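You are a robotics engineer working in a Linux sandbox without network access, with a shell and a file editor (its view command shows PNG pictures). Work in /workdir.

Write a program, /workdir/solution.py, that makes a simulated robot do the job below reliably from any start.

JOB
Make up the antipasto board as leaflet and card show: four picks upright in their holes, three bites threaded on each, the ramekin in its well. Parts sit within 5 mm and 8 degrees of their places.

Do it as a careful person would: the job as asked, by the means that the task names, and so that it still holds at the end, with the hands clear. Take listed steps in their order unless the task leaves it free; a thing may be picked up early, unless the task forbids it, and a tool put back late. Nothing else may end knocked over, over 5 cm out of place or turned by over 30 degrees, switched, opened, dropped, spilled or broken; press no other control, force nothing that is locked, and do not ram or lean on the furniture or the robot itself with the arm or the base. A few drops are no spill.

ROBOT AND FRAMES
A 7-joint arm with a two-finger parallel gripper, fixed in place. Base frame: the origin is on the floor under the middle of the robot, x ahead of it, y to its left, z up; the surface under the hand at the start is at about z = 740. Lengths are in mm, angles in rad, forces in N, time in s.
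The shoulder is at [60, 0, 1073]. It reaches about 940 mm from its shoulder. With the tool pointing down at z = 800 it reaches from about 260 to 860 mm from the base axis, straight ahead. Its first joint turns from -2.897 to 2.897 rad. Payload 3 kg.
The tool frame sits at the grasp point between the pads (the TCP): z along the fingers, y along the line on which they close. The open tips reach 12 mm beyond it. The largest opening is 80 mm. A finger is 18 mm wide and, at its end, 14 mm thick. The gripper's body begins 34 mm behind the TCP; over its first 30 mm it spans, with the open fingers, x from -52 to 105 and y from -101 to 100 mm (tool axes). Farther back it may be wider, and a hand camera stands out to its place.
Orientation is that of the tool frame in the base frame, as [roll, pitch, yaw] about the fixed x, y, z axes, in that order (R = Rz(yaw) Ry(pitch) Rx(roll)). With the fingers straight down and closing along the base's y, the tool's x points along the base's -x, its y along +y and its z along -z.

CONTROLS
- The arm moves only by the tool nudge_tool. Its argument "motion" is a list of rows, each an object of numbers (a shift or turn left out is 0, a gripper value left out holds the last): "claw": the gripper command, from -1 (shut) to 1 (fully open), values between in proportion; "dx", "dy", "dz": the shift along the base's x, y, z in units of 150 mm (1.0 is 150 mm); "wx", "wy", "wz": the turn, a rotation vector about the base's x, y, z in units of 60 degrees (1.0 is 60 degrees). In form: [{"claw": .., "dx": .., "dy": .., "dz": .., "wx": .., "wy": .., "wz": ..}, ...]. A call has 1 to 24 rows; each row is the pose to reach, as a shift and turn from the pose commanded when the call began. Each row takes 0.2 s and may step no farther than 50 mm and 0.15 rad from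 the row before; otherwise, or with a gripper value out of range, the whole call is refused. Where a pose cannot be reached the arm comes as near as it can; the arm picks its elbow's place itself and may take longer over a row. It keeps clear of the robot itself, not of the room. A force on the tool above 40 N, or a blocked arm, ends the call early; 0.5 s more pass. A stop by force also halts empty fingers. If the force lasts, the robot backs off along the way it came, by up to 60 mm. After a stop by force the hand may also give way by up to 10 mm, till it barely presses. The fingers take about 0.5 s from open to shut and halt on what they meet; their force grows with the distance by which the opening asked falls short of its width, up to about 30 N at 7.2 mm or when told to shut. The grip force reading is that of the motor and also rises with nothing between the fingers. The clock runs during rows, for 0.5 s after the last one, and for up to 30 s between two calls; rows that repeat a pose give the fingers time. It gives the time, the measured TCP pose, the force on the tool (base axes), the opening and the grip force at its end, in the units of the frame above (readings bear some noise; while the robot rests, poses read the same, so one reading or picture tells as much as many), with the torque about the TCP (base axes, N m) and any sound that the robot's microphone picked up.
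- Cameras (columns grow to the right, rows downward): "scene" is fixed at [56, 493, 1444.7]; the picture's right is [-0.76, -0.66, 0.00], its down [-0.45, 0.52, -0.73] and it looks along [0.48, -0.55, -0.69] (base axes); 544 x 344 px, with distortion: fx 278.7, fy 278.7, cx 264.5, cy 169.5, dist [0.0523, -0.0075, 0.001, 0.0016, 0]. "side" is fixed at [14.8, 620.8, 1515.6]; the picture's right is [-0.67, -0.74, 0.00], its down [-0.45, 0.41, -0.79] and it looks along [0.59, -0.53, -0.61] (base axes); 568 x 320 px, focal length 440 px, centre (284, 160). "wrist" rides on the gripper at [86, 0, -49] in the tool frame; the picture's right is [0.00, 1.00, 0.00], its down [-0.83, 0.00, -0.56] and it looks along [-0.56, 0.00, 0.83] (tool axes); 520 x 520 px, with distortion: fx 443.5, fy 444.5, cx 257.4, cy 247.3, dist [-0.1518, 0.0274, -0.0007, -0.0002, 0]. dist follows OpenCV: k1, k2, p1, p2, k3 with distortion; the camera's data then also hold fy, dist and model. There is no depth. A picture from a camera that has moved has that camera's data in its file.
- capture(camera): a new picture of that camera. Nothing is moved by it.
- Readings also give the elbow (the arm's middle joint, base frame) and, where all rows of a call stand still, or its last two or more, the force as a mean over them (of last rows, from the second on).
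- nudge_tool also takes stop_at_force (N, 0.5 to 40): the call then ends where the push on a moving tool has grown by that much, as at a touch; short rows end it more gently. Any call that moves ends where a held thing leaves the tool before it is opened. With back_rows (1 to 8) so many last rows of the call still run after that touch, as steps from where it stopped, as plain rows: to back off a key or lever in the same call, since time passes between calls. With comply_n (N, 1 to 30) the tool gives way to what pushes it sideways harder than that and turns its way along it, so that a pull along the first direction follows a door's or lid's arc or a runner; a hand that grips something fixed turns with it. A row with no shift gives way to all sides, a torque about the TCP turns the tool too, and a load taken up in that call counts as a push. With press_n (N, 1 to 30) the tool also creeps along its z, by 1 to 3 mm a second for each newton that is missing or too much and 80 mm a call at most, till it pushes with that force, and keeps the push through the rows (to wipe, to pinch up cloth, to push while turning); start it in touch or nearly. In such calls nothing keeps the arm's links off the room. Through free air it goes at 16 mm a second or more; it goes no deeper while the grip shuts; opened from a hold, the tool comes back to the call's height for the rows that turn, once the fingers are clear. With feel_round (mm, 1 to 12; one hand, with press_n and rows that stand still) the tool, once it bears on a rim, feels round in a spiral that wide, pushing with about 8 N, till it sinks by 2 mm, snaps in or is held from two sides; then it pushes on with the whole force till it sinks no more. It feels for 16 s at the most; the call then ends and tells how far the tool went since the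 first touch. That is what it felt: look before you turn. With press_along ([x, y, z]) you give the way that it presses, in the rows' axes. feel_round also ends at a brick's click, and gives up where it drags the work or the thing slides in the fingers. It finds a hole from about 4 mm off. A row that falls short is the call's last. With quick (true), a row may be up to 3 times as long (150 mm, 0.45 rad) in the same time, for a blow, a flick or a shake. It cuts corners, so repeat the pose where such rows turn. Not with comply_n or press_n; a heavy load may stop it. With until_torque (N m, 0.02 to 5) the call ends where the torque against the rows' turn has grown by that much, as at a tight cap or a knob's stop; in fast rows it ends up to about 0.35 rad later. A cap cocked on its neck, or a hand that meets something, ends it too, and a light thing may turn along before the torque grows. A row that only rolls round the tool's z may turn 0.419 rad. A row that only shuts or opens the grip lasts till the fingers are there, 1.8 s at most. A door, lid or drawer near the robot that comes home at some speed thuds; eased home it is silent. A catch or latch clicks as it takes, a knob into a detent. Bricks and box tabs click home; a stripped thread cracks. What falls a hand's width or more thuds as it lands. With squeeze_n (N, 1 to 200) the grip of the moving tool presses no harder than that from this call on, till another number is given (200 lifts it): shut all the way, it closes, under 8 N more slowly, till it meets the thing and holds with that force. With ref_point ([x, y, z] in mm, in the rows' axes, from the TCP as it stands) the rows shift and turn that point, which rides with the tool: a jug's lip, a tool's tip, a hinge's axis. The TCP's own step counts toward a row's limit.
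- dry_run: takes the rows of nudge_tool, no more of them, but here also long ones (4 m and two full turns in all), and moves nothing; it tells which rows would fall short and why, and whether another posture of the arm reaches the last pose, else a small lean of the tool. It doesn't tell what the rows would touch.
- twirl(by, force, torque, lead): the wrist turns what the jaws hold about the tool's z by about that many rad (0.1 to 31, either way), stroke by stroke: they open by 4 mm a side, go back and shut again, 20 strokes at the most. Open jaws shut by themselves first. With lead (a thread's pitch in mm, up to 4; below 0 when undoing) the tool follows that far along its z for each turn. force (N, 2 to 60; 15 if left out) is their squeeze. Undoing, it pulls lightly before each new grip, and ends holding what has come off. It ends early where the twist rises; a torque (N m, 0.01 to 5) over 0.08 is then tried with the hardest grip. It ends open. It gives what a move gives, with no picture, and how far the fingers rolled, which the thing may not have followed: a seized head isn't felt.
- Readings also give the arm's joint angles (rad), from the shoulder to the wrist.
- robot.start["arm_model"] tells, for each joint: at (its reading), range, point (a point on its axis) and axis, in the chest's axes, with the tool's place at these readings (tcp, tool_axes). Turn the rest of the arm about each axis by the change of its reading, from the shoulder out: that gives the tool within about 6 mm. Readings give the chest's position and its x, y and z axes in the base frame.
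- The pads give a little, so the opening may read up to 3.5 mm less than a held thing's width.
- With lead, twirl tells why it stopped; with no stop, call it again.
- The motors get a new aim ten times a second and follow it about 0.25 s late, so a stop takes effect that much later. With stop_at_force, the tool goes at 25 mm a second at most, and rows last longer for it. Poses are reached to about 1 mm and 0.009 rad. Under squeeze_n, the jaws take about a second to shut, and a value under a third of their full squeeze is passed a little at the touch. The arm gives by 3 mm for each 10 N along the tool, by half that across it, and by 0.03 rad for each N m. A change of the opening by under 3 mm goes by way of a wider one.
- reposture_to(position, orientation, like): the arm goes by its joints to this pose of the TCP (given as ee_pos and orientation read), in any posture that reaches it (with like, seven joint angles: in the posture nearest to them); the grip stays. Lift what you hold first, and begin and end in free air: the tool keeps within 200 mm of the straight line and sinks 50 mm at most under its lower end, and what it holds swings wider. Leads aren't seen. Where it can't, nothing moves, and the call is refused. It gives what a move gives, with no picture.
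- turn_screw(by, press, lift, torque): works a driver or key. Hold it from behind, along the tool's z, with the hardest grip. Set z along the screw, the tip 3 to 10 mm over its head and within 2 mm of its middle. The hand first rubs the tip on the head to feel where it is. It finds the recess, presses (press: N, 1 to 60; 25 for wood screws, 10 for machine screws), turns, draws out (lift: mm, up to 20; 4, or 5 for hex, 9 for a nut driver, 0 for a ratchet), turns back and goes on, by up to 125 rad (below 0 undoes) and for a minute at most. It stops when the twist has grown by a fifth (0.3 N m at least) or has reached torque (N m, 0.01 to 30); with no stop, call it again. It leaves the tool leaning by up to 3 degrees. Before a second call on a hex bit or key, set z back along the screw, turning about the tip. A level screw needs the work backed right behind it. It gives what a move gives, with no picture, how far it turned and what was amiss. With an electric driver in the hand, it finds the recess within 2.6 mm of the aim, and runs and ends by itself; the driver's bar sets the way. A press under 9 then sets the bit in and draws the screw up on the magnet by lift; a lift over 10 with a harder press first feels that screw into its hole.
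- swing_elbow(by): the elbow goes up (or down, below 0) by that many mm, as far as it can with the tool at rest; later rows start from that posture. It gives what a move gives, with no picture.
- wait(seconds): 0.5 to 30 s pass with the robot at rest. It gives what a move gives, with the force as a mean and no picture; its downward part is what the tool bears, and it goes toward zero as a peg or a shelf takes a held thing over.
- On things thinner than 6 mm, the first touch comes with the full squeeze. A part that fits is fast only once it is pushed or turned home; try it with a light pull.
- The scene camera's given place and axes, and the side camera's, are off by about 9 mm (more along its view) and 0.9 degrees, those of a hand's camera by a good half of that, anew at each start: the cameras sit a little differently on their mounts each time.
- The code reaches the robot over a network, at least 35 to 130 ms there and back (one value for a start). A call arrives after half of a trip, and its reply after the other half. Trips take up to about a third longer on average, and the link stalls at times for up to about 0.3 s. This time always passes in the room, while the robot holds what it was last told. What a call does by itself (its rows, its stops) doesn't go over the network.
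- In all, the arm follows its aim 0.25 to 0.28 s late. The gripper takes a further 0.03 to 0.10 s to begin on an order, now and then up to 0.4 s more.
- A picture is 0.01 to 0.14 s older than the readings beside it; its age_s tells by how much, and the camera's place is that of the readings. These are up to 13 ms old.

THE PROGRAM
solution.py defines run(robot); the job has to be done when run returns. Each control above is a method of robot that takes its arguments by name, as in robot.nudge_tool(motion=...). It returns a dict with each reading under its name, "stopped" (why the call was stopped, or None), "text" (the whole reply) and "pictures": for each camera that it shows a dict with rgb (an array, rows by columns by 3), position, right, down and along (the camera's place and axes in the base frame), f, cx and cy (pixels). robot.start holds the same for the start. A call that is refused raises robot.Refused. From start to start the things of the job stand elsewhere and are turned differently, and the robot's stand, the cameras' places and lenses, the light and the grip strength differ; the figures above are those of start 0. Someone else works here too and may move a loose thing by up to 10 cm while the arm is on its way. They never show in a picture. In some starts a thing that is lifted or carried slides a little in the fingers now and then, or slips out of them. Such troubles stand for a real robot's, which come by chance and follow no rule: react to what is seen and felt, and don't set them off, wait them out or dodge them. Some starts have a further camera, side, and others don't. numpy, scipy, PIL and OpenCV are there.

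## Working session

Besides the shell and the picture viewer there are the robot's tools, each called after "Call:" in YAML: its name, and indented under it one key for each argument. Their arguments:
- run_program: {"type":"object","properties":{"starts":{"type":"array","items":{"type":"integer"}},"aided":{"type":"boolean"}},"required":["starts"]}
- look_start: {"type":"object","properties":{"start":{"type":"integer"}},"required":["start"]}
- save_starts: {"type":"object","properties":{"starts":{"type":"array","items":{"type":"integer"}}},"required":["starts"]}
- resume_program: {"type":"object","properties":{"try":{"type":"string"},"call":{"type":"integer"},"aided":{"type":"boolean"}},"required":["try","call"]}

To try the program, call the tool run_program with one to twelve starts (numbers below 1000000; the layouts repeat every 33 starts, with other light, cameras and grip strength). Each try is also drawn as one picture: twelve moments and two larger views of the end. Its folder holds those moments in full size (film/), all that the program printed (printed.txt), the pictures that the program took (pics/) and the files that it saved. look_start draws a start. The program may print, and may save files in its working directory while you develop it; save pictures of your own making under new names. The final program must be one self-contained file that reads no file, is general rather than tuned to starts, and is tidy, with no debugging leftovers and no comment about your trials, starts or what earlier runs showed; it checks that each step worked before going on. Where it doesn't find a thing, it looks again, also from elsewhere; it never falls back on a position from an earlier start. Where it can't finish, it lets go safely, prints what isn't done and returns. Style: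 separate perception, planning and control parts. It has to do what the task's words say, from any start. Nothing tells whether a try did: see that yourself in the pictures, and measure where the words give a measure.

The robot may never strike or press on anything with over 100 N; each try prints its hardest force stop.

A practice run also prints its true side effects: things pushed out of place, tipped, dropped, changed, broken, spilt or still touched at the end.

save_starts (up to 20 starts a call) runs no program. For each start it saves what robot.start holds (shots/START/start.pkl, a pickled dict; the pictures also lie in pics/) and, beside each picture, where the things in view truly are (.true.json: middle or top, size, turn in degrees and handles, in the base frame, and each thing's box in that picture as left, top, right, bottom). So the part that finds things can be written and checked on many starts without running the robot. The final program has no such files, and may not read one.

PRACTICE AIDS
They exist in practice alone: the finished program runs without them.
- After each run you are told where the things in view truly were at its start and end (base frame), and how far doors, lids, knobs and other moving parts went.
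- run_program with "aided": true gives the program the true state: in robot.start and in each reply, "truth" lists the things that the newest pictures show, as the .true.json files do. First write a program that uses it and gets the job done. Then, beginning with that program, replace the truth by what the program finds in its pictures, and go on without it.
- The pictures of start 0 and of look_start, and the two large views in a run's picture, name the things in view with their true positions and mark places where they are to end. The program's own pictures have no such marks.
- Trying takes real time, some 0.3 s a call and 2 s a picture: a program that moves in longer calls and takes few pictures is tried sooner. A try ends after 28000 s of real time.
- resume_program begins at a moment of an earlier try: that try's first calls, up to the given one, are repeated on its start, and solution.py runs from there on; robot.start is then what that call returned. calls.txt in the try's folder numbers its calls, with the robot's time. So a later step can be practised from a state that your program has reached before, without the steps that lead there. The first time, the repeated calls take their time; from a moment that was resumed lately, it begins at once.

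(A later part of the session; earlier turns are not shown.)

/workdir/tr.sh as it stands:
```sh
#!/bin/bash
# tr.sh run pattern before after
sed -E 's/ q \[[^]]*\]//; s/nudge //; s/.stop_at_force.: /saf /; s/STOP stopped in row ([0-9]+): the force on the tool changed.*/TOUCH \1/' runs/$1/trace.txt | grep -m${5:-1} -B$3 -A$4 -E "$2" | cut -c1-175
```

Call:
run_program:
  starts: [84,86,87,88,89,90,91,92,93,94,95,98]
  aided: true

```text
start 84: the program ran to its end; ended at 726 s after 379 calls; force stops 0; side effects: none; picture: runs/025_start84/film.png
truly, at the start (base frame, mm): antipasto board middle [515.0, 232.0, 756.0], turned 8.0 degrees; cocktail pick middle [553.0, 470.0, 812.0], turned -66.0 degrees; cocktail pick middle [570.0, 433.0, 812.0], turned -66.0 degrees; cocktail pick middle [586.0, 397.0, 812.0], turned -66.0 degrees; cocktail pick middle [602.0, 360.0, 812.0], turned -66.0 degrees; olive ramekin middle [704.0, 419.0, 757.0], turned 135.0 degrees; mozzarella ball middle [704.0, -333.0, 752.0], turned -126.0 degrees; cherry tomato middle [420.0, -52.0, 752.0], turned 90.0 degrees; green olive middle [755.0, -271.0, 752.0], turned -145.0 degrees; salami chunk middle [645.0, 29.0, 748.0], turned 79.0 degrees; cheese cube middle [586.0, -105.0, 760.0], turned -4.0 degrees; green olive middle [670.0, -115.0, 762.0], turned 69.0 degrees; mozzarella ball middle [393.0, -228.0, 752.0], turned -148.0 degrees; cherry tomato middle [548.0, 18.0, 752.0], turned -139.0 degrees; green olive middle [696.0, 93.0, 752.0], turned -59.0 degrees; salami chunk middle [717.0, 166.0, 748.0], turned 178.0 degrees
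truly, at the end (base frame, mm): antipasto board middle [515.0, 232.0, 756.0], turned 8.0 degrees; cocktail pick middle [563.0, 238.0, 816.0], turned -178.0 degrees; cocktail pick middle [505.0, 230.0, 816.0], turned -138.0 degrees; cocktail pick middle [448.0, 223.0, 816.0], turned -170.0 degrees; cocktail pick middle [391.0, 215.0, 816.0], turned -27.0 degrees; olive ramekin middle [629.0, 247.0, 771.0], turned 74.0 degrees; mozzarella ball middle [506.0, 231.0, 798.0], turned -149.0 degrees; cherry tomato middle [391.0, 215.0, 823.0], turned 112.0 degrees; green olive middle [506.0, 230.0, 847.0], turned -91.0 degrees; salami chunk middle [448.0, 223.0, 794.0], turned 101.0 degrees; cheese cube middle [563.0, 238.0, 812.0], turned 98.0 degrees; green olive middle [449.0, 223.0, 834.0], turned 31.0 degrees; mozzarella ball middle [391.0, 215.0, 798.0], turned -95.0 degrees; cherry tomato middle [506.0, 230.0, 823.0], turned -117.0 degrees; green olive middle [391.0, 215.0, 847.0], turned -81.0 degrees; salami chunk middle [564.0, 238.0, 794.0], turned 65.0 degrees
olive on pick 3: the olive does not lie as it was measured
The board is made up.

start 86: the program ran to its end; ended at 833 s after 421 calls; force stops 0; side effects: none; picture: runs/025_start86/film.png
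truly, at the start (base frame, mm): antipasto board middle [319.0, 434.0, 756.0], turned -165.0 degrees; cocktail pick middle [207.0, 787.0, 812.0], turned -18.0 degrees; cocktail pick middle [245.0, 774.0, 812.0], turned -18.0 degrees; cocktail pick middle [283.0, 762.0, 812.0], turned -18.0 degrees; cocktail pick middle [321.0, 750.0, 812.0], turned -18.0 degrees; olive ramekin middle [420.0, 678.0, 757.0], turned -43.0 degrees; mozzarella ball middle [496.0, 568.0, 752.0], turned 123.0 degrees; cherry tomato middle [756.0, 310.0, 762.0], turned -2.0 degrees; green olive middle [542.0, 323.0, 762.0], turned 128.0 degrees; salami chunk middle [433.0, 250.0, 748.0], turned -77.0 degrees; cheese cube middle [702.0, 402.0, 755.0], turned 169.0 degrees; green olive middle [532.0, 193.0, 752.0], turned -74.0 degrees; mozzarella ball middle [764.0, 178.0, 752.0], turned 79.0 degrees; cherry tomato middle [595.0, 202.0, 752.0], turned 28.0 degrees; green olive middle [646.0, 293.0, 762.0], turned -36.0 degrees; salami chunk middle [653.0, 81.0, 748.0], turned -52.0 degrees
truly, at the end (base frame, mm): antipasto board middle [319.0, 434.0, 756.0], turned -165.0 degrees; cocktail pick middle [328.0, 436.0, 816.0], turned 110.0 degrees; cocktail pick middle [384.0, 451.0, 816.0], turned 81.0 degrees; cocktail pick middle [271.0, 422.0, 816.0], turned 95.0 degrees; cocktail pick middle [440.0, 466.0, 816.0], turned -11.0 degrees; olive ramekin middle [207.0, 405.0, 771.0], turned -81.0 degrees; mozzarella ball middle [327.0, 436.0, 798.0], turned 2.0 degrees; cherry tomato middle [328.0, 437.0, 823.0], turned -54.0 degrees; green olive middle [384.0, 451.0, 834.0], turned 83.0 degrees; salami chunk middle [383.0, 452.0, 794.0], turned -63.0 degrees; cheese cube middle [272.0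, 422.0, 812.0], turned -165.0 degrees; green olive middle [439.0, 465.0, 847.0], turned -90.0 degrees; mozzarella ball middle [439.0, 467.0, 798.0], turned -27.0 degrees; cherry tomato middle [440.0, 466.0, 823.0], turned 27.0 degrees; green olive middle [272.0, 422.0, 834.0], turned 16.0 degrees; salami chunk middle [271.0, 422.0, 794.0], turned -82.0 degrees
tomato on pick 3: the arm was stopped on its way (stopped in row 9: the held thing left the tool; the commanded pose is now the measured one)
olive on pick 3: the arm was stopped on its way (stopped in row 20: the held thing left the tool; the commanded pose is now the measured one)
The board is made up.

start 87: the program ran to its end; ended at 774 s after 377 calls; force stops 0; side effects: none; picture: runs/025_start87/film.png
truly, at the start (base frame, mm): antipasto board middle [593.0, 150.0, 756.0], turned -90.0 degrees; cocktail pick middle [550.0, 489.0, 812.0], turned -93.0 degrees; cocktail pick middle [548.0, 449.0, 812.0], turned -93.0 degrees; cocktail pick middle [546.0, 409.0, 812.0], turned -93.0 degrees; cocktail pick middle [544.0, 369.0, 812.0], turned -93.0 degrees; olive ramekin middle [434.0, 197.0, 757.0], turned -69.0 degrees; mozzarella ball middle [452.0, -86.0, 752.0], turned -75.0 degrees; cherry tomato middle [696.0, -367.0, 752.0], turned -34.0 degrees; green olive middle [787.0, -216.0, 752.0], turned -175.0 degrees; salami chunk middle [557.0, -288.0, 754.0], turned -67.0 degrees; cheese cube middle [646.0, -99.0, 760.0], turned 3.0 degrees; green olive middle [560.0, -94.0, 762.0], turned 47.0 degrees; mozzarella ball middle [703.0, 171.0, 752.0], turned 99.0 degrees; cherry tomato middle [816.0, -60.0, 752.0], turned -59.0 degrees; green olive middle [458.0, -23.0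, 752.0], turned -151.0 degrees; salami chunk middle [448.0, -168.0, 748.0], turned 75.0 degrees
truly, at the end (base frame, mm): antipasto board middle [593.0, 150.0, 756.0], turned -90.0 degrees; cocktail pick middle [593.0, 159.0, 816.0], turned -31.0 degrees; cocktail pick middle [593.0, 101.0, 816.0], turned -50.0 degrees; cocktail pick middle [593.0, 217.0, 816.0], turned 168.0 degrees; cocktail pick middle [593.0, 275.0, 816.0], turned 165.0 degrees; olive ramekin middle [593.0, 35.0, 771.0], turned -118.0 degrees; mozzarella ball middle [593.0, 275.0, 798.0], turned 105.0 degrees; cherry tomato middle [593.0, 275.0, 823.0], turned -19.0 degrees; green olive middle [592.0, 101.0, 834.0], turned -174.0 degrees; salami chunk middle [593.0, 102.0, 794.0], turned 170.0 degrees; cheese cube middle [592.0, 217.0, 812.0], turned -90.0 degrees; green olive middle [592.0, 217.0, 834.0], turned 33.0 degrees; mozzarella ball middle [593.0, 159.0, 798.0], turned 113.0 degrees; cherry tomato middle [593.0, 159.0, 823.0], turned -150.0 degrees; green olive middle [593.0, 275.0, 847.0], turned 14.0 degrees; salami chunk middle [593.0, 217.0, 794.0], turned 135.0 degrees
The board is made up.

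start 88: the program ran to its end; ended at 754 s after 387 calls; force stops 0; side effects: none; picture: runs/025_start88/film.png
truly, at the start (base frame, mm): antipasto board middle [554.0, 263.0, 756.0], turned 94.0 degrees; cocktail pick middle [499.0, 585.0, 812.0], turned -110.0 degrees; cocktail pick middle [485.0, 547.0, 812.0], turned -110.0 degrees; cocktail pick middle [471.0, 510.0, 812.0], turned -110.0 degrees; cocktail pick middle [457.0, 472.0, 812.0], turned -110.0 degrees; olive ramekin middle [630.0, 504.0, 757.0], turned 170.0 degrees; mozzarella ball middle [612.0, -93.0, 762.0], turned 118.0 degrees; cherry tomato middle [689.0, 303.0, 752.0], turned -113.0 degrees; green olive middle [687.0, 150.0, 752.0], turned -96.0 degrees; salami chunk middle [470.0, -15.0, 748.0], turned -29.0 degrees; cheese cube middle [831.0, 22.0, 750.0], turned -175.0 degrees; green olive middle [710.0, 95.0, 752.0], turned 154.0 degrees; mozzarella ball middle [577.0, -150.0, 762.0], turned 89.0 degrees; cherry tomato middle [711.0, 201.0, 752.0], turned -175.0 degrees; green olive middle [566.0, -237.0, 752.0], turned 56.0 degrees; salami chunk middle [728.0, -147.0, 754.0], turned -52.0 degrees
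truly, at the end (base frame, mm): antipasto board middle [554.0, 263.0, 756.0], turned 94.0 degrees; cocktail pick middle [551.0, 311.0, 816.0], turned -76.0 degrees; cocktail pick middle [555.0, 254.0, 816.0], turned -121.0 degrees; cocktail pick middle [564.0, 138.0, 816.0], turned -140.0 degrees; cocktail pick middle [559.0, 196.0, 816.0], turned 132.0 degrees; olive ramekin middle [546.0, 377.0, 771.0], turned 32.0 degrees; mozzarella ball middle [555.0, 254.0, 798.0], turned 107.0 degrees; cherry tomato middle [555.0, 254.0, 823.0], turned 145.0 degrees; green olive middle [559.0, 196.0, 834.0], turned 163.0 degrees; salami chunk middle [559.0, 196.0, 794.0], turned -9.0 degrees; cheese cube middle [551.0, 311.0, 812.0], turned 4.0 degrees; green olive middle [555.0, 253.0, 847.0], turned -127.0 degrees; mozzarella ball middle [563.0, 138.0, 798.0], turned 48.0 degrees; cherry tomato middle [564.0, 138.0, 823.0], turned 85.0 degrees; green olive middle [563.0, 138.0, 847.0], turned 45.0 degrees; salami chunk middle [551.0, 311.0, 794.0], turned -178.0 degrees
The board is made up.

start 89: the program ran to its end; ended at 552 s after 284 calls; force stops 0; side effects: none; picture: runs/025_start89/film.png
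truly, at the start (base frame, mm): antipasto board middle [632.0, 108.0, 756.0], turned -89.0 degrees; cocktail pick middle [568.0, 451.0, 812.0], turned -95.0 degrees; cocktail pick middle [565.0, 411.0, 812.0], turned -95.0 degrees; cocktail pick middle [562.0, 371.0, 812.0], turned -95.0 degrees; cocktail pick middle [559.0, 331.0, 812.0], turned -95.0 degrees; olive ramekin middle [694.0, 328.0, 757.0], turned 77.0 degrees; mozzarella ball middle [827.0, -183.0, 752.0], turned 48.0 degrees; cherry tomato middle [787.0, 63.0, 752.0], turned -56.0 degrees; green olive middle [594.0, -365.0, 752.0], turned 43.0 degrees; salami chunk middle [625.0, -186.0, 758.0], turned -37.0 degrees; cheese cube middle [588.0, -312.0, 760.0], turned -36.0 degrees; green olive middle [727.0, 48.0, 752.0], turned 55.0 degrees; mozzarella ball middle [429.0, -40.0, 752.0], turned -114.0 degrees; cherry tomato middle [519.0, -5.0, 752.0], turned 41.0 degrees; green olive middle [773.0, -61.0, 752.0], turned 65.0 degrees; salami chunk middle [661.0, -309.0, 758.0], turned 34.0 degrees
truly, at the end (base frame, mm): antipasto board middle [632.0, 108.0, 756.0], turned -89.0 degrees; cocktail pick middle [559.0, 443.0, 812.0], turned -51.0 degrees; cocktail pick middle [632.0, 117.0, 816.0], turned 153.0 degrees; cocktail pick middle [631.0, 175.0, 816.0], turned 174.0 degrees; cocktail pick middle [630.0, 233.0, 816.0], turned -115.0 degrees; olive ramekin middle [694.0, 328.0, 757.0], turned 77.0 degrees; mozzarella ball middle [827.0, -183.0, 752.0], turned 48.0 degrees; cherry tomato middle [787.0, 63.0, 752.0], turned -56.0 degrees; green olive middle [594.0, -365.0, 752.0], turned 43.0 degrees; salami chunk middle [625.0, -186.0, 758.0], turned -37.0 degrees; cheese cube middle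 [588.0, -312.0, 760.0], turned -36.0 degrees; green olive middle [727.0, 48.0, 752.0], turned 55.0 degrees; mozzarella ball middle [429.0, -40.0, 752.0], turned -114.0 degrees; cherry tomato middle [519.0, -5.0, 752.0], turned 41.0 degrees; green olive middle [773.0, -61.0, 752.0], turned 65.0 degrees; salami chunk middle [661.0, -309.0, 758.0], turned 34.0 degrees
pick 4: the arm was stopped on its way (stopped in row 10: the held thing left the tool; the commanded pose is now the measured one)
pick 4: could not make out how the pick lies
pick 4: could not make out how the pick lies
pick 4: the fingers shut to 0.2 mm, which is not a pick
pick 4: could not make out how the pick lies
pick 4: could not make out how the pick lies
pick 4: could not make out how the pick lies
pick 4: could not make out how the pick lies
pick 4: could not make out how the pick lies
pick 4: the pick does not lie as it was measured
pick 4: the pick does not lie as it was measured
pick 4: the fingers shut to 0.0 mm, which is not a pick
pick 4: could not make out how the pick lies
pick 4: could not make out how the pick lies
pick 4: could not make out how the pick lies
Giving up: too many setbacks in one step
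Not done: pick 4, mozzarella on pick 1, salami on pick 2, mozzarella on pick 3, salami on pick 4, tomato on pick 1, cheese on pick 2, tomato on pick 3, cheese on pick 4, olive on pick 1, olive on pick 2, olive on pick 3, olive on pick 4, ramekin in its well

start 90: the program ran to its end; ended at 762 s after 379 calls; force stops 0; side effects: none; picture: runs/025_start90/film.png
truly, at the start (base frame, mm): antipasto board middle [513.0, 173.0, 756.0], turned 12.0 degrees; cocktail pick middle [502.0, 456.0, 812.0], turned -63.0 degrees; cocktail pick middle [520.0, 420.0, 812.0], turned -63.0 degrees; cocktail pick middle [539.0, 384.0, 812.0], turned -63.0 degrees; cocktail pick middle [557.0, 349.0, 812.0], turned -63.0 degrees; olive ramekin middle [661.0, 380.0, 757.0], turned -139.0 degrees; mozzarella ball middle [743.0, -27.0, 752.0], turned 92.0 degrees; cherry tomato middle [684.0, -32.0, 752.0], turned -150.0 degrees; green olive middle [751.0, -391.0, 752.0], turned 154.0 degrees; salami chunk middle [778.0, -237.0, 748.0], turned 38.0 degrees; cheese cube middle [688.0, -104.0, 760.0], turned -93.0 degrees; green olive middle [533.0, -180.0, 762.0], turned 155.0 degrees; mozzarella ball middle [632.0, -35.0, 752.0], turned -25.0 degrees; cherry tomato middle [501.0, -376.0, 752.0], turned 175.0 degrees; green olive middle [494.0, -90.0, 752.0], turned 45.0 degrees; salami chunk middle [663.0, -431.0, 748.0], turned -2.0 degrees
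truly, at the end (base frame, mm): antipasto board middle [513.0, 173.0, 756.0], turned 12.0 degrees; cocktail pick middle [504.0, 171.0, 816.0], turned 4.0 degrees; cocktail pick middle [561.0, 183.0, 816.0], turned -174.0 degrees; cocktail pick middle [448.0, 159.0, 816.0], turned -156.0 degrees; cocktail pick middle [391.0, 148.0, 816.0], turned -40.0 degrees; olive ramekin middle [626.0, 196.0, 771.0], turned 94.0 degrees; mozzarella ball middle [391.0, 148.0, 798.0], turned 135.0 degrees; cherry tomato middle [503.0, 171.0, 823.0], turned 176.0 degrees; green olive middle [561.0, 183.0, 834.0], turned 91.0 degrees; salami chunk middle [562.0, 183.0, 794.0], turned 34.0 degrees; cheese cube middle [447.0, 159.0, 812.0], turned -169.0 degrees; green olive middle [504.0, 171.0, 847.0], turned 152.0 degrees; mozzarella ball middle [505.0, 171.0, 798.0], turned -58.0 degrees; cherry tomato middle [390.0, 148.0, 823.0], turned -52.0 degrees; green olive middle [390.0, 148.0, 847.0], turned 101.0 degrees; salami chunk middle [447.0, 159.0, 794.0], turned 132.0 degrees
mozzarella on pick 1: the mozzarella does not lie as it was measured
The board is made up.

start 91: the program ran to its end; ended at 718 s after 375 calls; force stops 0; side effects: none; picture: runs/025_start91/film.png
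truly, at the start (base frame, mm): antipasto board middle [698.0, 150.0, 756.0], turned 85.0 degrees; cocktail pick middle [599.0, 489.0, 812.0], turned -101.0 degrees; cocktail pick middle [591.0, 450.0, 812.0], turned -101.0 degrees; cocktail pick middle [584.0, 411.0, 812.0], turned -101.0 degrees; cocktail pick middle [576.0, 371.0, 812.0], turned -101.0 degrees; olive ramekin middle [717.0, 388.0, 757.0], turned -66.0 degrees; mozzarella ball middle [438.0, -97.0, 752.0], turned 92.0 degrees; cherry tomato middle [632.0, -358.0, 752.0], turned -140.0 degrees; green olive middle [724.0, -321.0, 752.0], turned -165.0 degrees; salami chunk middle [518.0, -105.0, 748.0], turned -153.0 degrees; cheese cube middle [662.0, -277.0, 760.0], turned 29.0 degrees; green olive middle [818.0, -128.0, 752.0], turned -175.0 degrees; mozzarella ball middle [515.0, -13.0, 752.0], turned 166.0 degrees; cherry tomato middle [849.0, -290.0, 752.0], turned -118.0 degrees; green olive middle [757.0, -161.0, 762.0], turned 88.0 degrees; salami chunk middle [817.0, -62.0, 748.0], turned 56.0 degrees
truly, at the end (base frame, mm): antipasto board middle [698.0, 150.0, 756.0], turned 85.0 degrees; cocktail pick middle [703.0, 199.0, 816.0], turned 165.0 degrees; cocktail pick middle [697.0, 141.0, 816.0], turned 164.0 degrees; olive ramekin middle [709.0, 264.0, 771.0], turned 150.0 degrees; mozzarella ball middle [686.0, 25.0, 798.0], turned -3.0 degrees; cherry tomato middle [686.0, 26.0, 823.0], turned -26.0 degrees; green olive middle [697.0, 142.0, 847.0], turned -70.0 degrees; salami chunk middle [692.0, 83.0, 794.0], turned 82.0 degrees; cheese cube middle [691.0, 83.0, 812.0], turned -6.0 degrees; green olive middle [703.0, 199.0, 834.0], turned 166.0 degrees; mozzarella ball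 middle [697.0, 142.0, 798.0], turned 145.0 degrees; cherry tomato middle [698.0, 141.0, 823.0], turned 98.0 degrees; green olive middle [692.0, 83.0, 834.0], turned 38.0 degrees; salami chunk middle [703.0, 200.0, 794.0], turned -11.0 degrees; cheese cube middle [702.0, 199.0, 812.0], turned 84.0 degrees; green olive middle [687.0, 27.0, 847.0], turned -163.0 degrees
The board is made up.

start 92: the program ran to its end; ended at 893 s after 452 calls; force stops 0; side effects: none; picture: runs/025_start92/film.png
truly, at the start (base frame, mm): antipasto board middle [552.0, 166.0, 756.0], turned 175.0 degrees; cocktail pick middle [502.0, 461.0, 812.0], turned -100.0 degrees; cocktail pick middle [495.0, 421.0, 812.0], turned -100.0 degrees; cocktail pick middle [488.0, 382.0, 812.0], turned -100.0 degrees; cocktail pick middle [482.0, 343.0, 812.0], turned -100.0 degrees; olive ramekin middle [682.0, 411.0, 757.0], turned 88.0 degrees; mozzarella ball middle [421.0, -58.0, 752.0], turned 158.0 degrees; cherry tomato middle [761.0, -197.0, 752.0], turned -59.0 degrees; green olive middle [659.0, -20.0, 752.0], turned -47.0 degrees; salami chunk middle [561.0, 52.0, 748.0], turned 10.0 degrees; cheese cube middle [366.0, -85.0, 750.0], turned 18.0 degrees; green olive middle [595.0, 3.0, 752.0], turned 129.0 degrees; mozzarella ball middle [774.0, -271.0, 752.0], turned -129.0 degrees; cherry tomato middle [707.0, -384.0, 752.0], turned -119.0 degrees; green olive middle [667.0, 24.0, 752.0], turned -84.0 degrees; salami chunk middle [514.0, -269.0, 753.0], turned 47.0 degrees
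truly, at the end (base frame, mm): antipasto board middle [552.0, 166.0, 756.0], turned 175.0 degrees; cocktail pick middle [503.0, 170.0, 816.0], turned -42.0 degrees; cocktail pick middle [561.0, 165.0, 816.0], turned 179.0 degrees; cocktail pick middle [618.0, 160.0, 816.0], turned 144.0 degrees; cocktail pick middle [676.0, 156.0, 816.0], turned 61.0 degrees; olive ramekin middle [437.0, 175.0, 771.0], turned 43.0 degrees; mozzarella ball middle [676.0, 156.0, 798.0], turned -27.0 degrees; cherry tomato middle [676.0, 156.0, 823.0], turned -63.0 degrees; green olive middle [502.0, 170.0, 834.0], turned -97.0 degrees; salami chunk middle [618.0, 160.0, 794.0], turned -40.0 degrees; cheese cube middle [503.0, 170.0, 812.0], turned 85.0 degrees; green olive middle [618.0, 161.0, 834.0], turned 79.0 degrees; mozzarella ball middle [560.0, 165.0, 798.0], turned -118.0 degrees; cherry tomato middle [560.0, 166.0, 823.0], turned 33.0 degrees; green olive middle [561.0, 165.0, 847.0], turned -163.0 degrees; salami chunk middle [502.0, 170.0, 794.0], turned 145.0 degrees
tomato on pick 3: the arm was stopped on its way (stopped in row 24: the held thing left the tool; the commanded pose is now the measured one)
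tomato on pick 3: the tomato is not where it was
The board is made up.

start 93: the program ran to its end; ended at 728 s after 379 calls; force stops 0; side effects: none; picture: runs/025_start93/film.png
truly, at the start (base frame, mm): antipasto board middle [382.0, 367.0, 756.0], turned 97.0 degrees; cocktail pick middle [232.0, 741.0, 812.0], turned -21.0 degrees; cocktail pick middle [270.0, 727.0, 812.0], turned -21.0 degrees; cocktail pick middle [307.0, 713.0, 812.0], turned -21.0 degrees; cocktail pick middle [344.0, 699.0, 812.0], turned -21.0 degrees; olive ramekin middle [175.0, 586.0, 757.0], turned 131.0 degrees; mozzarella ball middle [610.0, 396.0, 752.0], turned -29.0 degrees; cherry tomato middle [622.0, 217.0, 762.0], turned 133.0 degrees; green olive middle [627.0, 87.0, 752.0], turned 36.0 degrees; salami chunk middle [870.0, 138.0, 748.0], turned -122.0 degrees; cheese cube middle [786.0, 126.0, 750.0], turned -143.0 degrees; green olive middle [801.0, 357.0, 752.0], turned -37.0 degrees; mozzarella ball middle [472.0, 543.0, 752.0], turned -69.0 degrees; cherry tomato middle [586.0, 112.0, 752.0], turned -85.0 degrees; green olive middle [853.0, 309.0, 752.0], turned 162.0 degrees; salami chunk middle [677.0, 52.0, 748.0], turned -128.0 degrees
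truly, at the end (base frame, mm): antipasto board middle [382.0, 367.0, 756.0], turned 97.0 degrees; cocktail pick middle [376.0, 416.0, 816.0], turned 29.0 degrees; cocktail pick middle [383.0, 358.0, 816.0], turned -129.0 degrees; cocktail pick middle [390.0, 300.0, 816.0], turned -131.0 degrees; cocktail pick middle [397.0, 243.0, 816.0], turned -28.0 degrees; olive ramekin middle [368.0, 482.0, 771.0], turned 175.0 degrees; mozzarella ball middle [383.0, 358.0, 798.0], turned 68.0 degrees; cherry tomato middle [398.0, 243.0, 823.0], turned 169.0 degrees; green olive middle [390.0, 300.0, 834.0], turned -2.0 degrees; salami chunk middle [376.0, 416.0, 794.0], turned 20.0 degrees; cheese cube middle [376.0, 415.0, 812.0], turned -173.0 degrees; green olive middle [384.0, 358.0, 847.0], turned 46.0 degrees; mozzarella ball middle [397.0, 243.0, 798.0], turned -123.0 degrees; cherry tomato middle [383.0, 358.0, 823.0], turned -79.0 degrees; green olive middle [376.0, 415.0, 834.0], turned -87.0 degrees; salami chunk middle [389.0, 300.0, 794.0], turned -180.0 degrees
tomato on pick 3: the tomato does not lie as it was measured
The board is made up.

start 94: the program ran to its end; ended at 944 s after 474 calls; force stops 0; side effects: none; picture: runs/025_start94/film.png
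truly, at the start (base frame, mm): antipasto board middle [548.0, 101.0, 756.0], turned 38.0 degrees; cocktail pick middle [638.0, 426.0, 812.0], turned -115.0 degrees; cocktail pick middle [621.0, 390.0, 812.0], turned -115.0 degrees; cocktail pick middle [604.0, 354.0, 812.0], turned -115.0 degrees; cocktail pick middle [587.0, 317.0, 812.0], turned -115.0 degrees; olive ramekin middle [680.0, 512.0, 757.0], turned -104.0 degrees; mozzarella ball middle [656.0, -155.0, 762.0], turned -155.0 degrees; cherry tomato middle [713.0, -176.0, 762.0], turned 119.0 degrees; green olive middle [770.0, -264.0, 752.0], turned -124.0 degrees; salami chunk middle [425.0, -99.0, 748.0], turned -172.0 degrees; cheese cube middle [508.0, -121.0, 750.0], turned -180.0 degrees; green olive middle [644.0, -214.0, 762.0], turned 102.0 degrees; mozzarella ball middle [860.0, -92.0, 752.0], turned 50.0 degrees; cherry tomato middle [607.0, -297.0, 762.0], turned 36.0 degrees; green olive middle [538.0, -313.0, 762.0], turned 146.0 degrees; salami chunk middle [683.0, -301.0, 758.0], turned 69.0 degrees
truly, at the end (base frame, mm): antipasto board middle [548.0, 101.0, 756.0], turned 38.0 degrees; cocktail pick middle [541.0, 95.0, 816.0], turned 142.0 degrees; cocktail pick middle [587.0, 130.0, 816.0], turned -59.0 degrees; cocktail pick middle [450.0, 23.0, 816.0], turned 168.0 degrees; olive ramekin middle [638.0, 172.0, 771.0], turned 79.0 degrees; mozzarella ball middle [450.0, 23.0, 798.0], turned -71.0 degrees; cherry tomato middle [541.0, 96.0, 823.0], turned 144.0 degrees; green olive middle [540.0, 94.0, 847.0], turned -132.0 degrees; salami chunk middle [496.0, 59.0, 794.0], turned 136.0 degrees; cheese cube middle [497.0, 58.0, 812.0], turned -52.0 degrees; green olive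 middle [451.0, 23.0, 847.0], turned -144.0 degrees; mozzarella ball middle [541.0, 95.0, 798.0], turned -129.0 degrees; cherry tomato middle [449.0, 22.0, 823.0], turned 0.0 degrees; green olive middle [496.0, 59.0, 834.0], turned 110.0 degrees; salami chunk middle [587.0, 131.0, 794.0], turned 3.0 degrees; cheese cube middle [587.0, 130.0, 812.0], turned 38.0 degrees
mozzarella on pick 3: the mozzarella does not lie as it was measured
mozzarella on pick 3: the arm was stopped on its way (stopped in row 13: the held thing left the tool; the commanded pose is now the measured one)
mozzarella on pick 3: the mozzarella is not where it was
tomato on pick 3: the arm was stopped on its way (stopped in row 9: the held thing left the tool; the commanded pose is now the measured one)
tomato on pick 3: the arm was stopped on its way (stopped in row 11: the held thing left the tool; the commanded pose is now the measured one)
The board is made up.

start 95: the program ran to its end; ended at 753 s after 378 calls; force stops 0; side effects: none; picture: runs/025_start95/film.png
truly, at the start (base frame, mm): antipasto board middle [559.0, 268.0, 756.0], turned 167.0 degrees; cocktail pick middle [582.0, 541.0, 812.0], turned -116.0 degrees; cocktail pick middle [565.0, 505.0, 812.0], turned -116.0 degrees; cocktail pick middle [547.0, 469.0, 812.0], turned -116.0 degrees; cocktail pick middle [530.0, 433.0, 812.0], turned -116.0 degrees; olive ramekin middle [753.0, 498.0, 757.0], turned 67.0 degrees; mozzarella ball middle [631.0, 58.0, 752.0], turned 8.0 degrees; cherry tomato middle [417.0, -36.0, 752.0], turned -51.0 degrees; green olive middle [603.0, 124.0, 752.0], turned 163.0 degrees; salami chunk middle [433.0, 64.0, 748.0], turned 137.0 degrees; cheese cube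 middle [680.0, -319.0, 750.0], turned 86.0 degrees; green olive middle [749.0, -71.0, 752.0], turned -129.0 degrees; mozzarella ball middle [393.0, -201.0, 752.0], turned -94.0 degrees; cherry tomato middle [488.0, -216.0, 752.0], turned -91.0 degrees; green olive middle [586.0, -269.0, 752.0], turned -139.0 degrees; salami chunk middle [763.0, -141.0, 748.0], turned 61.0 degrees
truly, at the end (base frame, mm): antipasto board middle [559.0, 268.0, 756.0], turned 167.0 degrees; cocktail pick middle [511.0, 279.0, 816.0], turned 144.0 degrees; cocktail pick middle [568.0, 266.0, 816.0], turned -108.0 degrees; cocktail pick middle [624.0, 253.0, 816.0], turned 155.0 degrees; cocktail pick middle [680.0, 239.0, 816.0], turned -138.0 degrees; olive ramekin middle [447.0, 294.0, 771.0], turned -21.0 degrees; mozzarella ball middle [681.0, 240.0, 798.0], turned -56.0 degrees; cherry tomato middle [681.0, 239.0, 823.0], turned 116.0 degrees; green olive middle [624.0, 254.0, 834.0], turned 105.0 degrees; salami chunk middle [625.0, 253.0, 794.0], turned -69.0 degrees; cheese cube middle [510.0, 280.0, 812.0], turned 167.0 degrees; green olive middle [568.0, 265.0, 847.0], turned -127.0 degrees; mozzarella ball middle [568.0, 267.0, 798.0], turned 117.0 degrees; cherry tomato middle [568.0, 266.0, 823.0], turned -59.0 degrees; green olive middle [511.0, 279.0, 834.0], turned -3.0 degrees; salami chunk middle [511.0, 279.0, 794.0], turned 76.0 degrees
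The board is made up.

start 98: the program ran to its end; ended at 748 s after 380 calls; force stops 0; side effects: none; picture: runs/025_start98/film.png
truly, at the start (base frame, mm): antipasto board middle [593.0, 100.0, 756.0], turned -90.0 degrees; cocktail pick middle [599.0, 454.0, 812.0], turned -91.0 degrees; cocktail pick middle [598.0, 414.0, 812.0], turned -91.0 degrees; cocktail pick middle [598.0, 374.0, 812.0], turned -91.0 degrees; cocktail pick middle [598.0, 334.0, 812.0], turned -91.0 degrees; olive ramekin middle [676.0, 414.0, 757.0], turned -60.0 degrees; mozzarella ball middle [719.0, -419.0, 752.0], turned 111.0 degrees; cherry tomato middle [851.0, -126.0, 752.0], turned -109.0 degrees; green olive middle [672.0, -386.0, 752.0], turned -150.0 degrees; salami chunk middle [450.0, -186.0, 748.0], turned -113.0 degrees; cheese cube middle [401.0, -252.0, 750.0], turned -139.0 degrees; green olive middle [575.0, -369.0, 752.0], turned -29.0 degrees; mozzarella ball middle [743.0, -116.0, 752.0], turned 7.0 degrees; cherry tomato middle [452.0, -238.0, 752.0], turned 99.0 degrees; green olive middle [698.0, -335.0, 762.0], turned 168.0 degrees; salami chunk middle [449.0, -4.0, 748.0], turned -64.0 degrees
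truly, at the end (base frame, mm): antipasto board middle [593.0, 100.0, 756.0], turned -90.0 degrees; cocktail pick middle [593.0, 51.0, 816.0], turned -64.0 degrees; cocktail pick middle [593.0, 109.0, 816.0], turned 172.0 degrees; cocktail pick middle [593.0, 167.0, 816.0], turned -31.0 degrees; cocktail pick middle [593.0, 225.0, 816.0], turned 167.0 degrees; olive ramekin middle [593.0, -15.0, 771.0], turned 94.0 degrees; mozzarella ball middle [593.0, 109.0, 798.0], turned 111.0 degrees; cherry tomato middle [593.0, 110.0, 823.0], turned 41.0 degrees; green olive middle [593.0, 109.0, 847.0], turned -29.0 degrees; salami chunk middle [593.0, 51.0, 794.0], turned -83.0 degrees; cheese cube middle [593.0, 167.0, 812.0], turned -91.0 degrees; green olive middle [593.0, 167.0, 834.0], turned 90.0 degrees; mozzarella ball middle [593.0, 224.0, 798.0], turned 127.0 degrees; cherry tomato middle [593.0, 225.0, 823.0], turned 174.0 degrees; green olive middle [593.0, 51.0, 834.0], turned -86.0 degrees; salami chunk middle [593.0, 167.0, 794.0], turned 132.0 degrees
The board is made up.
```

```bash
cd /workdir && ./tr.sh 025_start89 "held thing left" 22 75 1 | cut -c1-200
```

```text
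    measure_held pick was [ 0.2 -0.2 38.6] now [ 0.3 -0.1 38.3] turn [-0.1  0.3 -0. ] share 0.92/145
    fit board_is_still_there d [0.5 0.1 0. ] [632.3 107.7 772. ] tilt 0 share 0.79/458
76 t159 9  insert<put_in [631.5, 117.0, 877.7] op 2.2 F [0.5, 0.3, 0.6]  
77 t164 18 {saf 4.0} insert<put_in [631.8, 116.4, 855.6] op 2.2 F [0.4, -1.0, 0.7] TOUCH 18
78 t165 2  put_in [631.8, 116.4, 855.5] op 16.2 F [0.5, -0.3, -0.5]  
79 t167 7  rise_clear<put_in [631.4, 116.3, 923.2] op 16.2 F [0.8, -0.4, 0.0]  
80 pic 26 check_place<put_in 
    fit sits_in_place d [-0.1  0.1  0.2] [631.5 116.7 816.7] tilt 0 share 0.73/23
81 t170 13  go<look_at<examine<pick_up [532.7, 414.8, 939.1] op 16.2 F [0.2, -0.6, 0.6]  
82 pic 27 look_at<examine<pick_up 
83 t175 17  go<look_at<examine<pick_up [596.2, 407.8, 939.0] op 16.2 F [0.2, -0.3, -0.3]  
84 pic 28 look_at<examine<pick_up 
    measure pick [568.7 450.8 812.9] tilt 0 share 0.89/192
85 t177 4  go<reach_round<pick_up [569.2, 450.6, 900.7] op 16.2 F [0.2, -0.1, 0.2]  
86 pic 29 reach_round<pick_up 
    fit reach_round d [-0.2  0.2  0. ] [568.6 450.9 812.9] tilt 0 share 0.92/126
87 t179 2  reach_round<pick_up [569.3, 450.6, 887.1] op 16.2 F [0.6, 0.2, -1.1]  
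88 t181 9 {saf 4.0} reach_round<pick_up [568.9, 451.4, 851.4] op 16.2 F [-0.9, 1.2, 0.5]  
89 t182 2 {'squeeze_n': 200.0} pick_up [568.8, 451.5, 851.3] op 2.1 F [0.6, 0.2, 0.5]  
90 pic 30 pick_up TRUE held [ 0.5 -0.  38.3] tilt 0
    measure_held pick was [ 0.2  0.  38.5] now [-0.2 -0.1 38.5] turn [ 0.1 -0.1  0. ] share 0.82/143
91 t184 7  pick_up [568.2, 451.3, 896.0] op 2.1 F [-0.3, 0.0, 0.2]  
92 t187 24  go<hover<put_in [571.2, 447.0, 1006.7] op 0.0 F [0.2, -0.3, -0.2] STOP stopped in row 10: the held thing left the tool; the commanded pose is 
HEARD  0.0, -0.0001], [0.0, 1.0, 0.0], [0.0001, 0.0, 1.0]] heard: thud stopped in row 10: the held thing left the tool; the commanded pose is now the measured one
PRINT pick 4: the arm was stopped on its way (stopped in row 10: the held thing left the tool; the commanded pose is now the measured one)
93 t188 2  free_hand [570.7, 447.5, 1006.8] op 0.0 F [-0.3, 0.1, 0.6]  
94 t190 5  go<look_at<examine<pick_up [596.5, 361.1, 986.8] op 16.3 F [0.5, 0.7, 0.3]  
95 pic 31 look_at<examine<pick_up 
96 t192 6  go<look_at<examine<pick_up [558.5, 463.8, 902.3] op 16.3 F [-0.4, -0.3, 0.1]  
97 pic 32 look_at<examine<pick_up 
98 t198 21  go<look_at<examine<pick_up [498.6, 456.6, 894.2] op 16.3 F [0.2, 0.2, -0.3]  
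99 pic 33 look_at<examine<pick_up 
    measure pick [565.5 446.7 812.6] tilt 0 share 0.13/165
PRINT pick 4: could not make out how the pick lies
100 t200 3  rise_clear<free_hand [498.4, 456.8, 919.0] op 16.3 F [0.0, -0.7, 0.3]  
101 t201 3  go<look_at<examine<pick_up [522.1, 430.9, 939.7] op 16.3 F [-0.5, 0.3, -0.6]  
102 pic 34 look_at<examine<pick_up 
103 t206 17  go<look_at<examine<pick_up [605.8, 406.3, 895.1] op 16.3 F [0.3, -0.3, -1.0]  
104 pic 35 look_at<examine<pick_up 
    measure pick [539.4 499.2 755.1] tilt 82 share 0.34/229
PRINT pick 4: could not make out how the pick lies
105 t207 3  rise_clear<free_hand [605.9, 406.5, 919.8] op 16.3 F [0.7, 0.6, -0.2]  
106 t209 4  go<look_at<examine<pick_up [551.9, 464.8, 903.6] op 16.3 F [-1.1, -0.1, 0.6]  
107 pic 36 look_at<examine<pick_up 
108 t214 21  go<look_at<examine<pick_up [640.3, 487.3, 953.2] op 16.3 F [-0.3, 0.1, 0.1]  
109 pic 37 look_at<examine<pick_up 
110 t219 16  go<look_at<examine<pick_up [581.2, 399.8, 939.4] op 16.3 F [0.6, -0.2, -0.7]  
111 pic 38 look_at<examine<pick_up 
112 t224 18  go<look_at<examine<pick_up [510.2, 452.6, 895.4] op 16.3 F [0.6, -0.8, 0.2]  
113 pic 39 look_at<examine<pick_up 
    measure pick [566.  443.8 812.9] tilt 6 share 0.45/181
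114 t227 6  go<reach_round<pick_up [566.5, 438.8, 900.4] op 16.3 F [0.4, -0.7, -0.3]  
115 pic 40 reach_round<pick_up 
    fit reach_round d [0.3 0.9 0. ] [566.3 444.8 812.9] tilt 6 share 0.48/126
116 t228 2  reach_round<pick_up [566.3, 441.8, 887.4] op 16.3 F [-0.8, 0.3, 0.0]  
117 t231 10 {saf 4.0} reach_round<pick_up [566.2, 440.7, 852.1] op 16.3 F [-0.6, 0.3, 0.6]  
118 t232 2 {'squeeze_n': 200.0} pick_up [566.2, 440.6, 852.1] op 0.2 F [-0.3, 0.2, 0.7]  
PRINT pick 4: the fingers shut to 0.2 mm, which is not a pick
119 t233 2  free_hand [566.2, 440.6, 852.1] op 12.9 F [0.0, -0.4, -0.7]  
120 t235 7  rise_clear<free_hand [565.7, 440.3, 919.3] op 12.9 F [0.9, -0.4, -0.1]  
121 t239 14  go<overview<search<next_part [300.2, 355.0, 1090.1] op 12.9 F [0.6, 0.6, 0.5]  
122 pic 41 overview<search<next_part 
123 t242 9  go<overview<search<next_part [439.4, 203.8, 1089.4] op 12.9 F [-0.3, -1.0, 0.3]  
124 pic 42 overview<search<next_part 
125 t245 9  go<overview<search<next_part [491.3, 7.8, 1089.2] op 12.9 F [0.9, 0.1, 0.1]  
126 pic 43 overview<search<next_part 
127 t248 9  go<overview<search<next_part [445.7, -192.1, 1089.5] op 12.9 F [-0.4, 0.3, 0.8]  
128 pic 44 overview<search<next_part 
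129 t250 9  go<overview<search<next_part [312.2, -348.1, 1088.9] op 12.9 F [-0.2, -0.1, -0.2]  
130 pic 45 overview<search<next_part 
131 t257 24  go<look_at<examine<pick_up [613.4, 94.1, 989.0] op 15.8 F [0.5, 1.1, 0.0]  
132 t260 16  go<look_at<examine<pick_up [531.4, 409.7, 940.0] op 15.8 F [-0.9, 0.5, 0.0]  
133 pic 46 look_at<examine<pick_up 
134 t265 17  go<look_at<examine<pick_up [591.7, 409.4, 939.2] op 15.8 F [0.9, 0.8, 0.0]  
135 pic 47 look_at<examine<pick_up 
    measure pick [526.9 485.  750.5] tilt 86 share 0.31/206
PRINT pick 4: could not make out how the pick lies
136 t270 17  go<overview<search<next_part [284.0, 330.9, 1130.2] op 15.8 F [-0.6, -0.2, 0.8]  
137 pic 48 overview<search<next_part 
138 t272 5  go<overview<search<next_part [357.6, 267.1, 1130.2] op 15.8 F [0.1, -0.6, -0.2]  
139 pic 49 overview<search<next_part 
140 t274 8  go<overview<search<next_part [446.9, 98.8, 1131.8] op 15.8 F [-0.6, -0.4, 0.4]  
141 pic 50 overview<search<next_part 
142 t277 8  go<overview<search<next_part [450.4, -89.9, 1129.1] op 15.8 F [0.5, -1.2, -0.3]  
143 pic 51 overview<search<next_part 
144 t278 swing 0 {'by': 150} overview<search<next_part [450.5, -89.6, 1129.1] op 15.8 F [0.0, -0.3, -0.4]  
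145 t281 8  go<overview<search<next_part [364.2, -259.7, 1131.2] op 15.8 F [0.0, 0.0, -0.1]  
146 pic 52 overview<search<next_part 
147 t282 swing 0 {'by': 150} overview<search<next_part [364.3, -259.6, 1131.1] op 15.8 F [0.4, -0.5, -0.3]  
148 t288 24  go<look_at<examine<pick_up [590.2, 237.9, 979.9] op 15.8 F [0.1, -0.4, 0.7]  
149 t291 11  go<look_at<examine<pick_up [533.0, 415.2, 938.2] op 15.8 F [0.0, 0.5, -0.8]  
150 pic 53 look_at<examine<pick_up 
151 t295 17  go<look_at<examine<pick_up [523.6, 475.6, 939.3] op 15.8 F [-0.7, -0.7, 0.1]  
152 pic 54 look_at<examine<pick_up 
    measure pick [613.6 397.1 748.3] tilt 84 share 0.32/207
PRINT pick 4: could not make out how the pick lies
153 t301 24  go<overview<search<next_part [301.4, 356.9, 1090.0] op 15.8 F [0.0, 0.0, 1.6]  
154 pic 55 overview<search<next_part 
```

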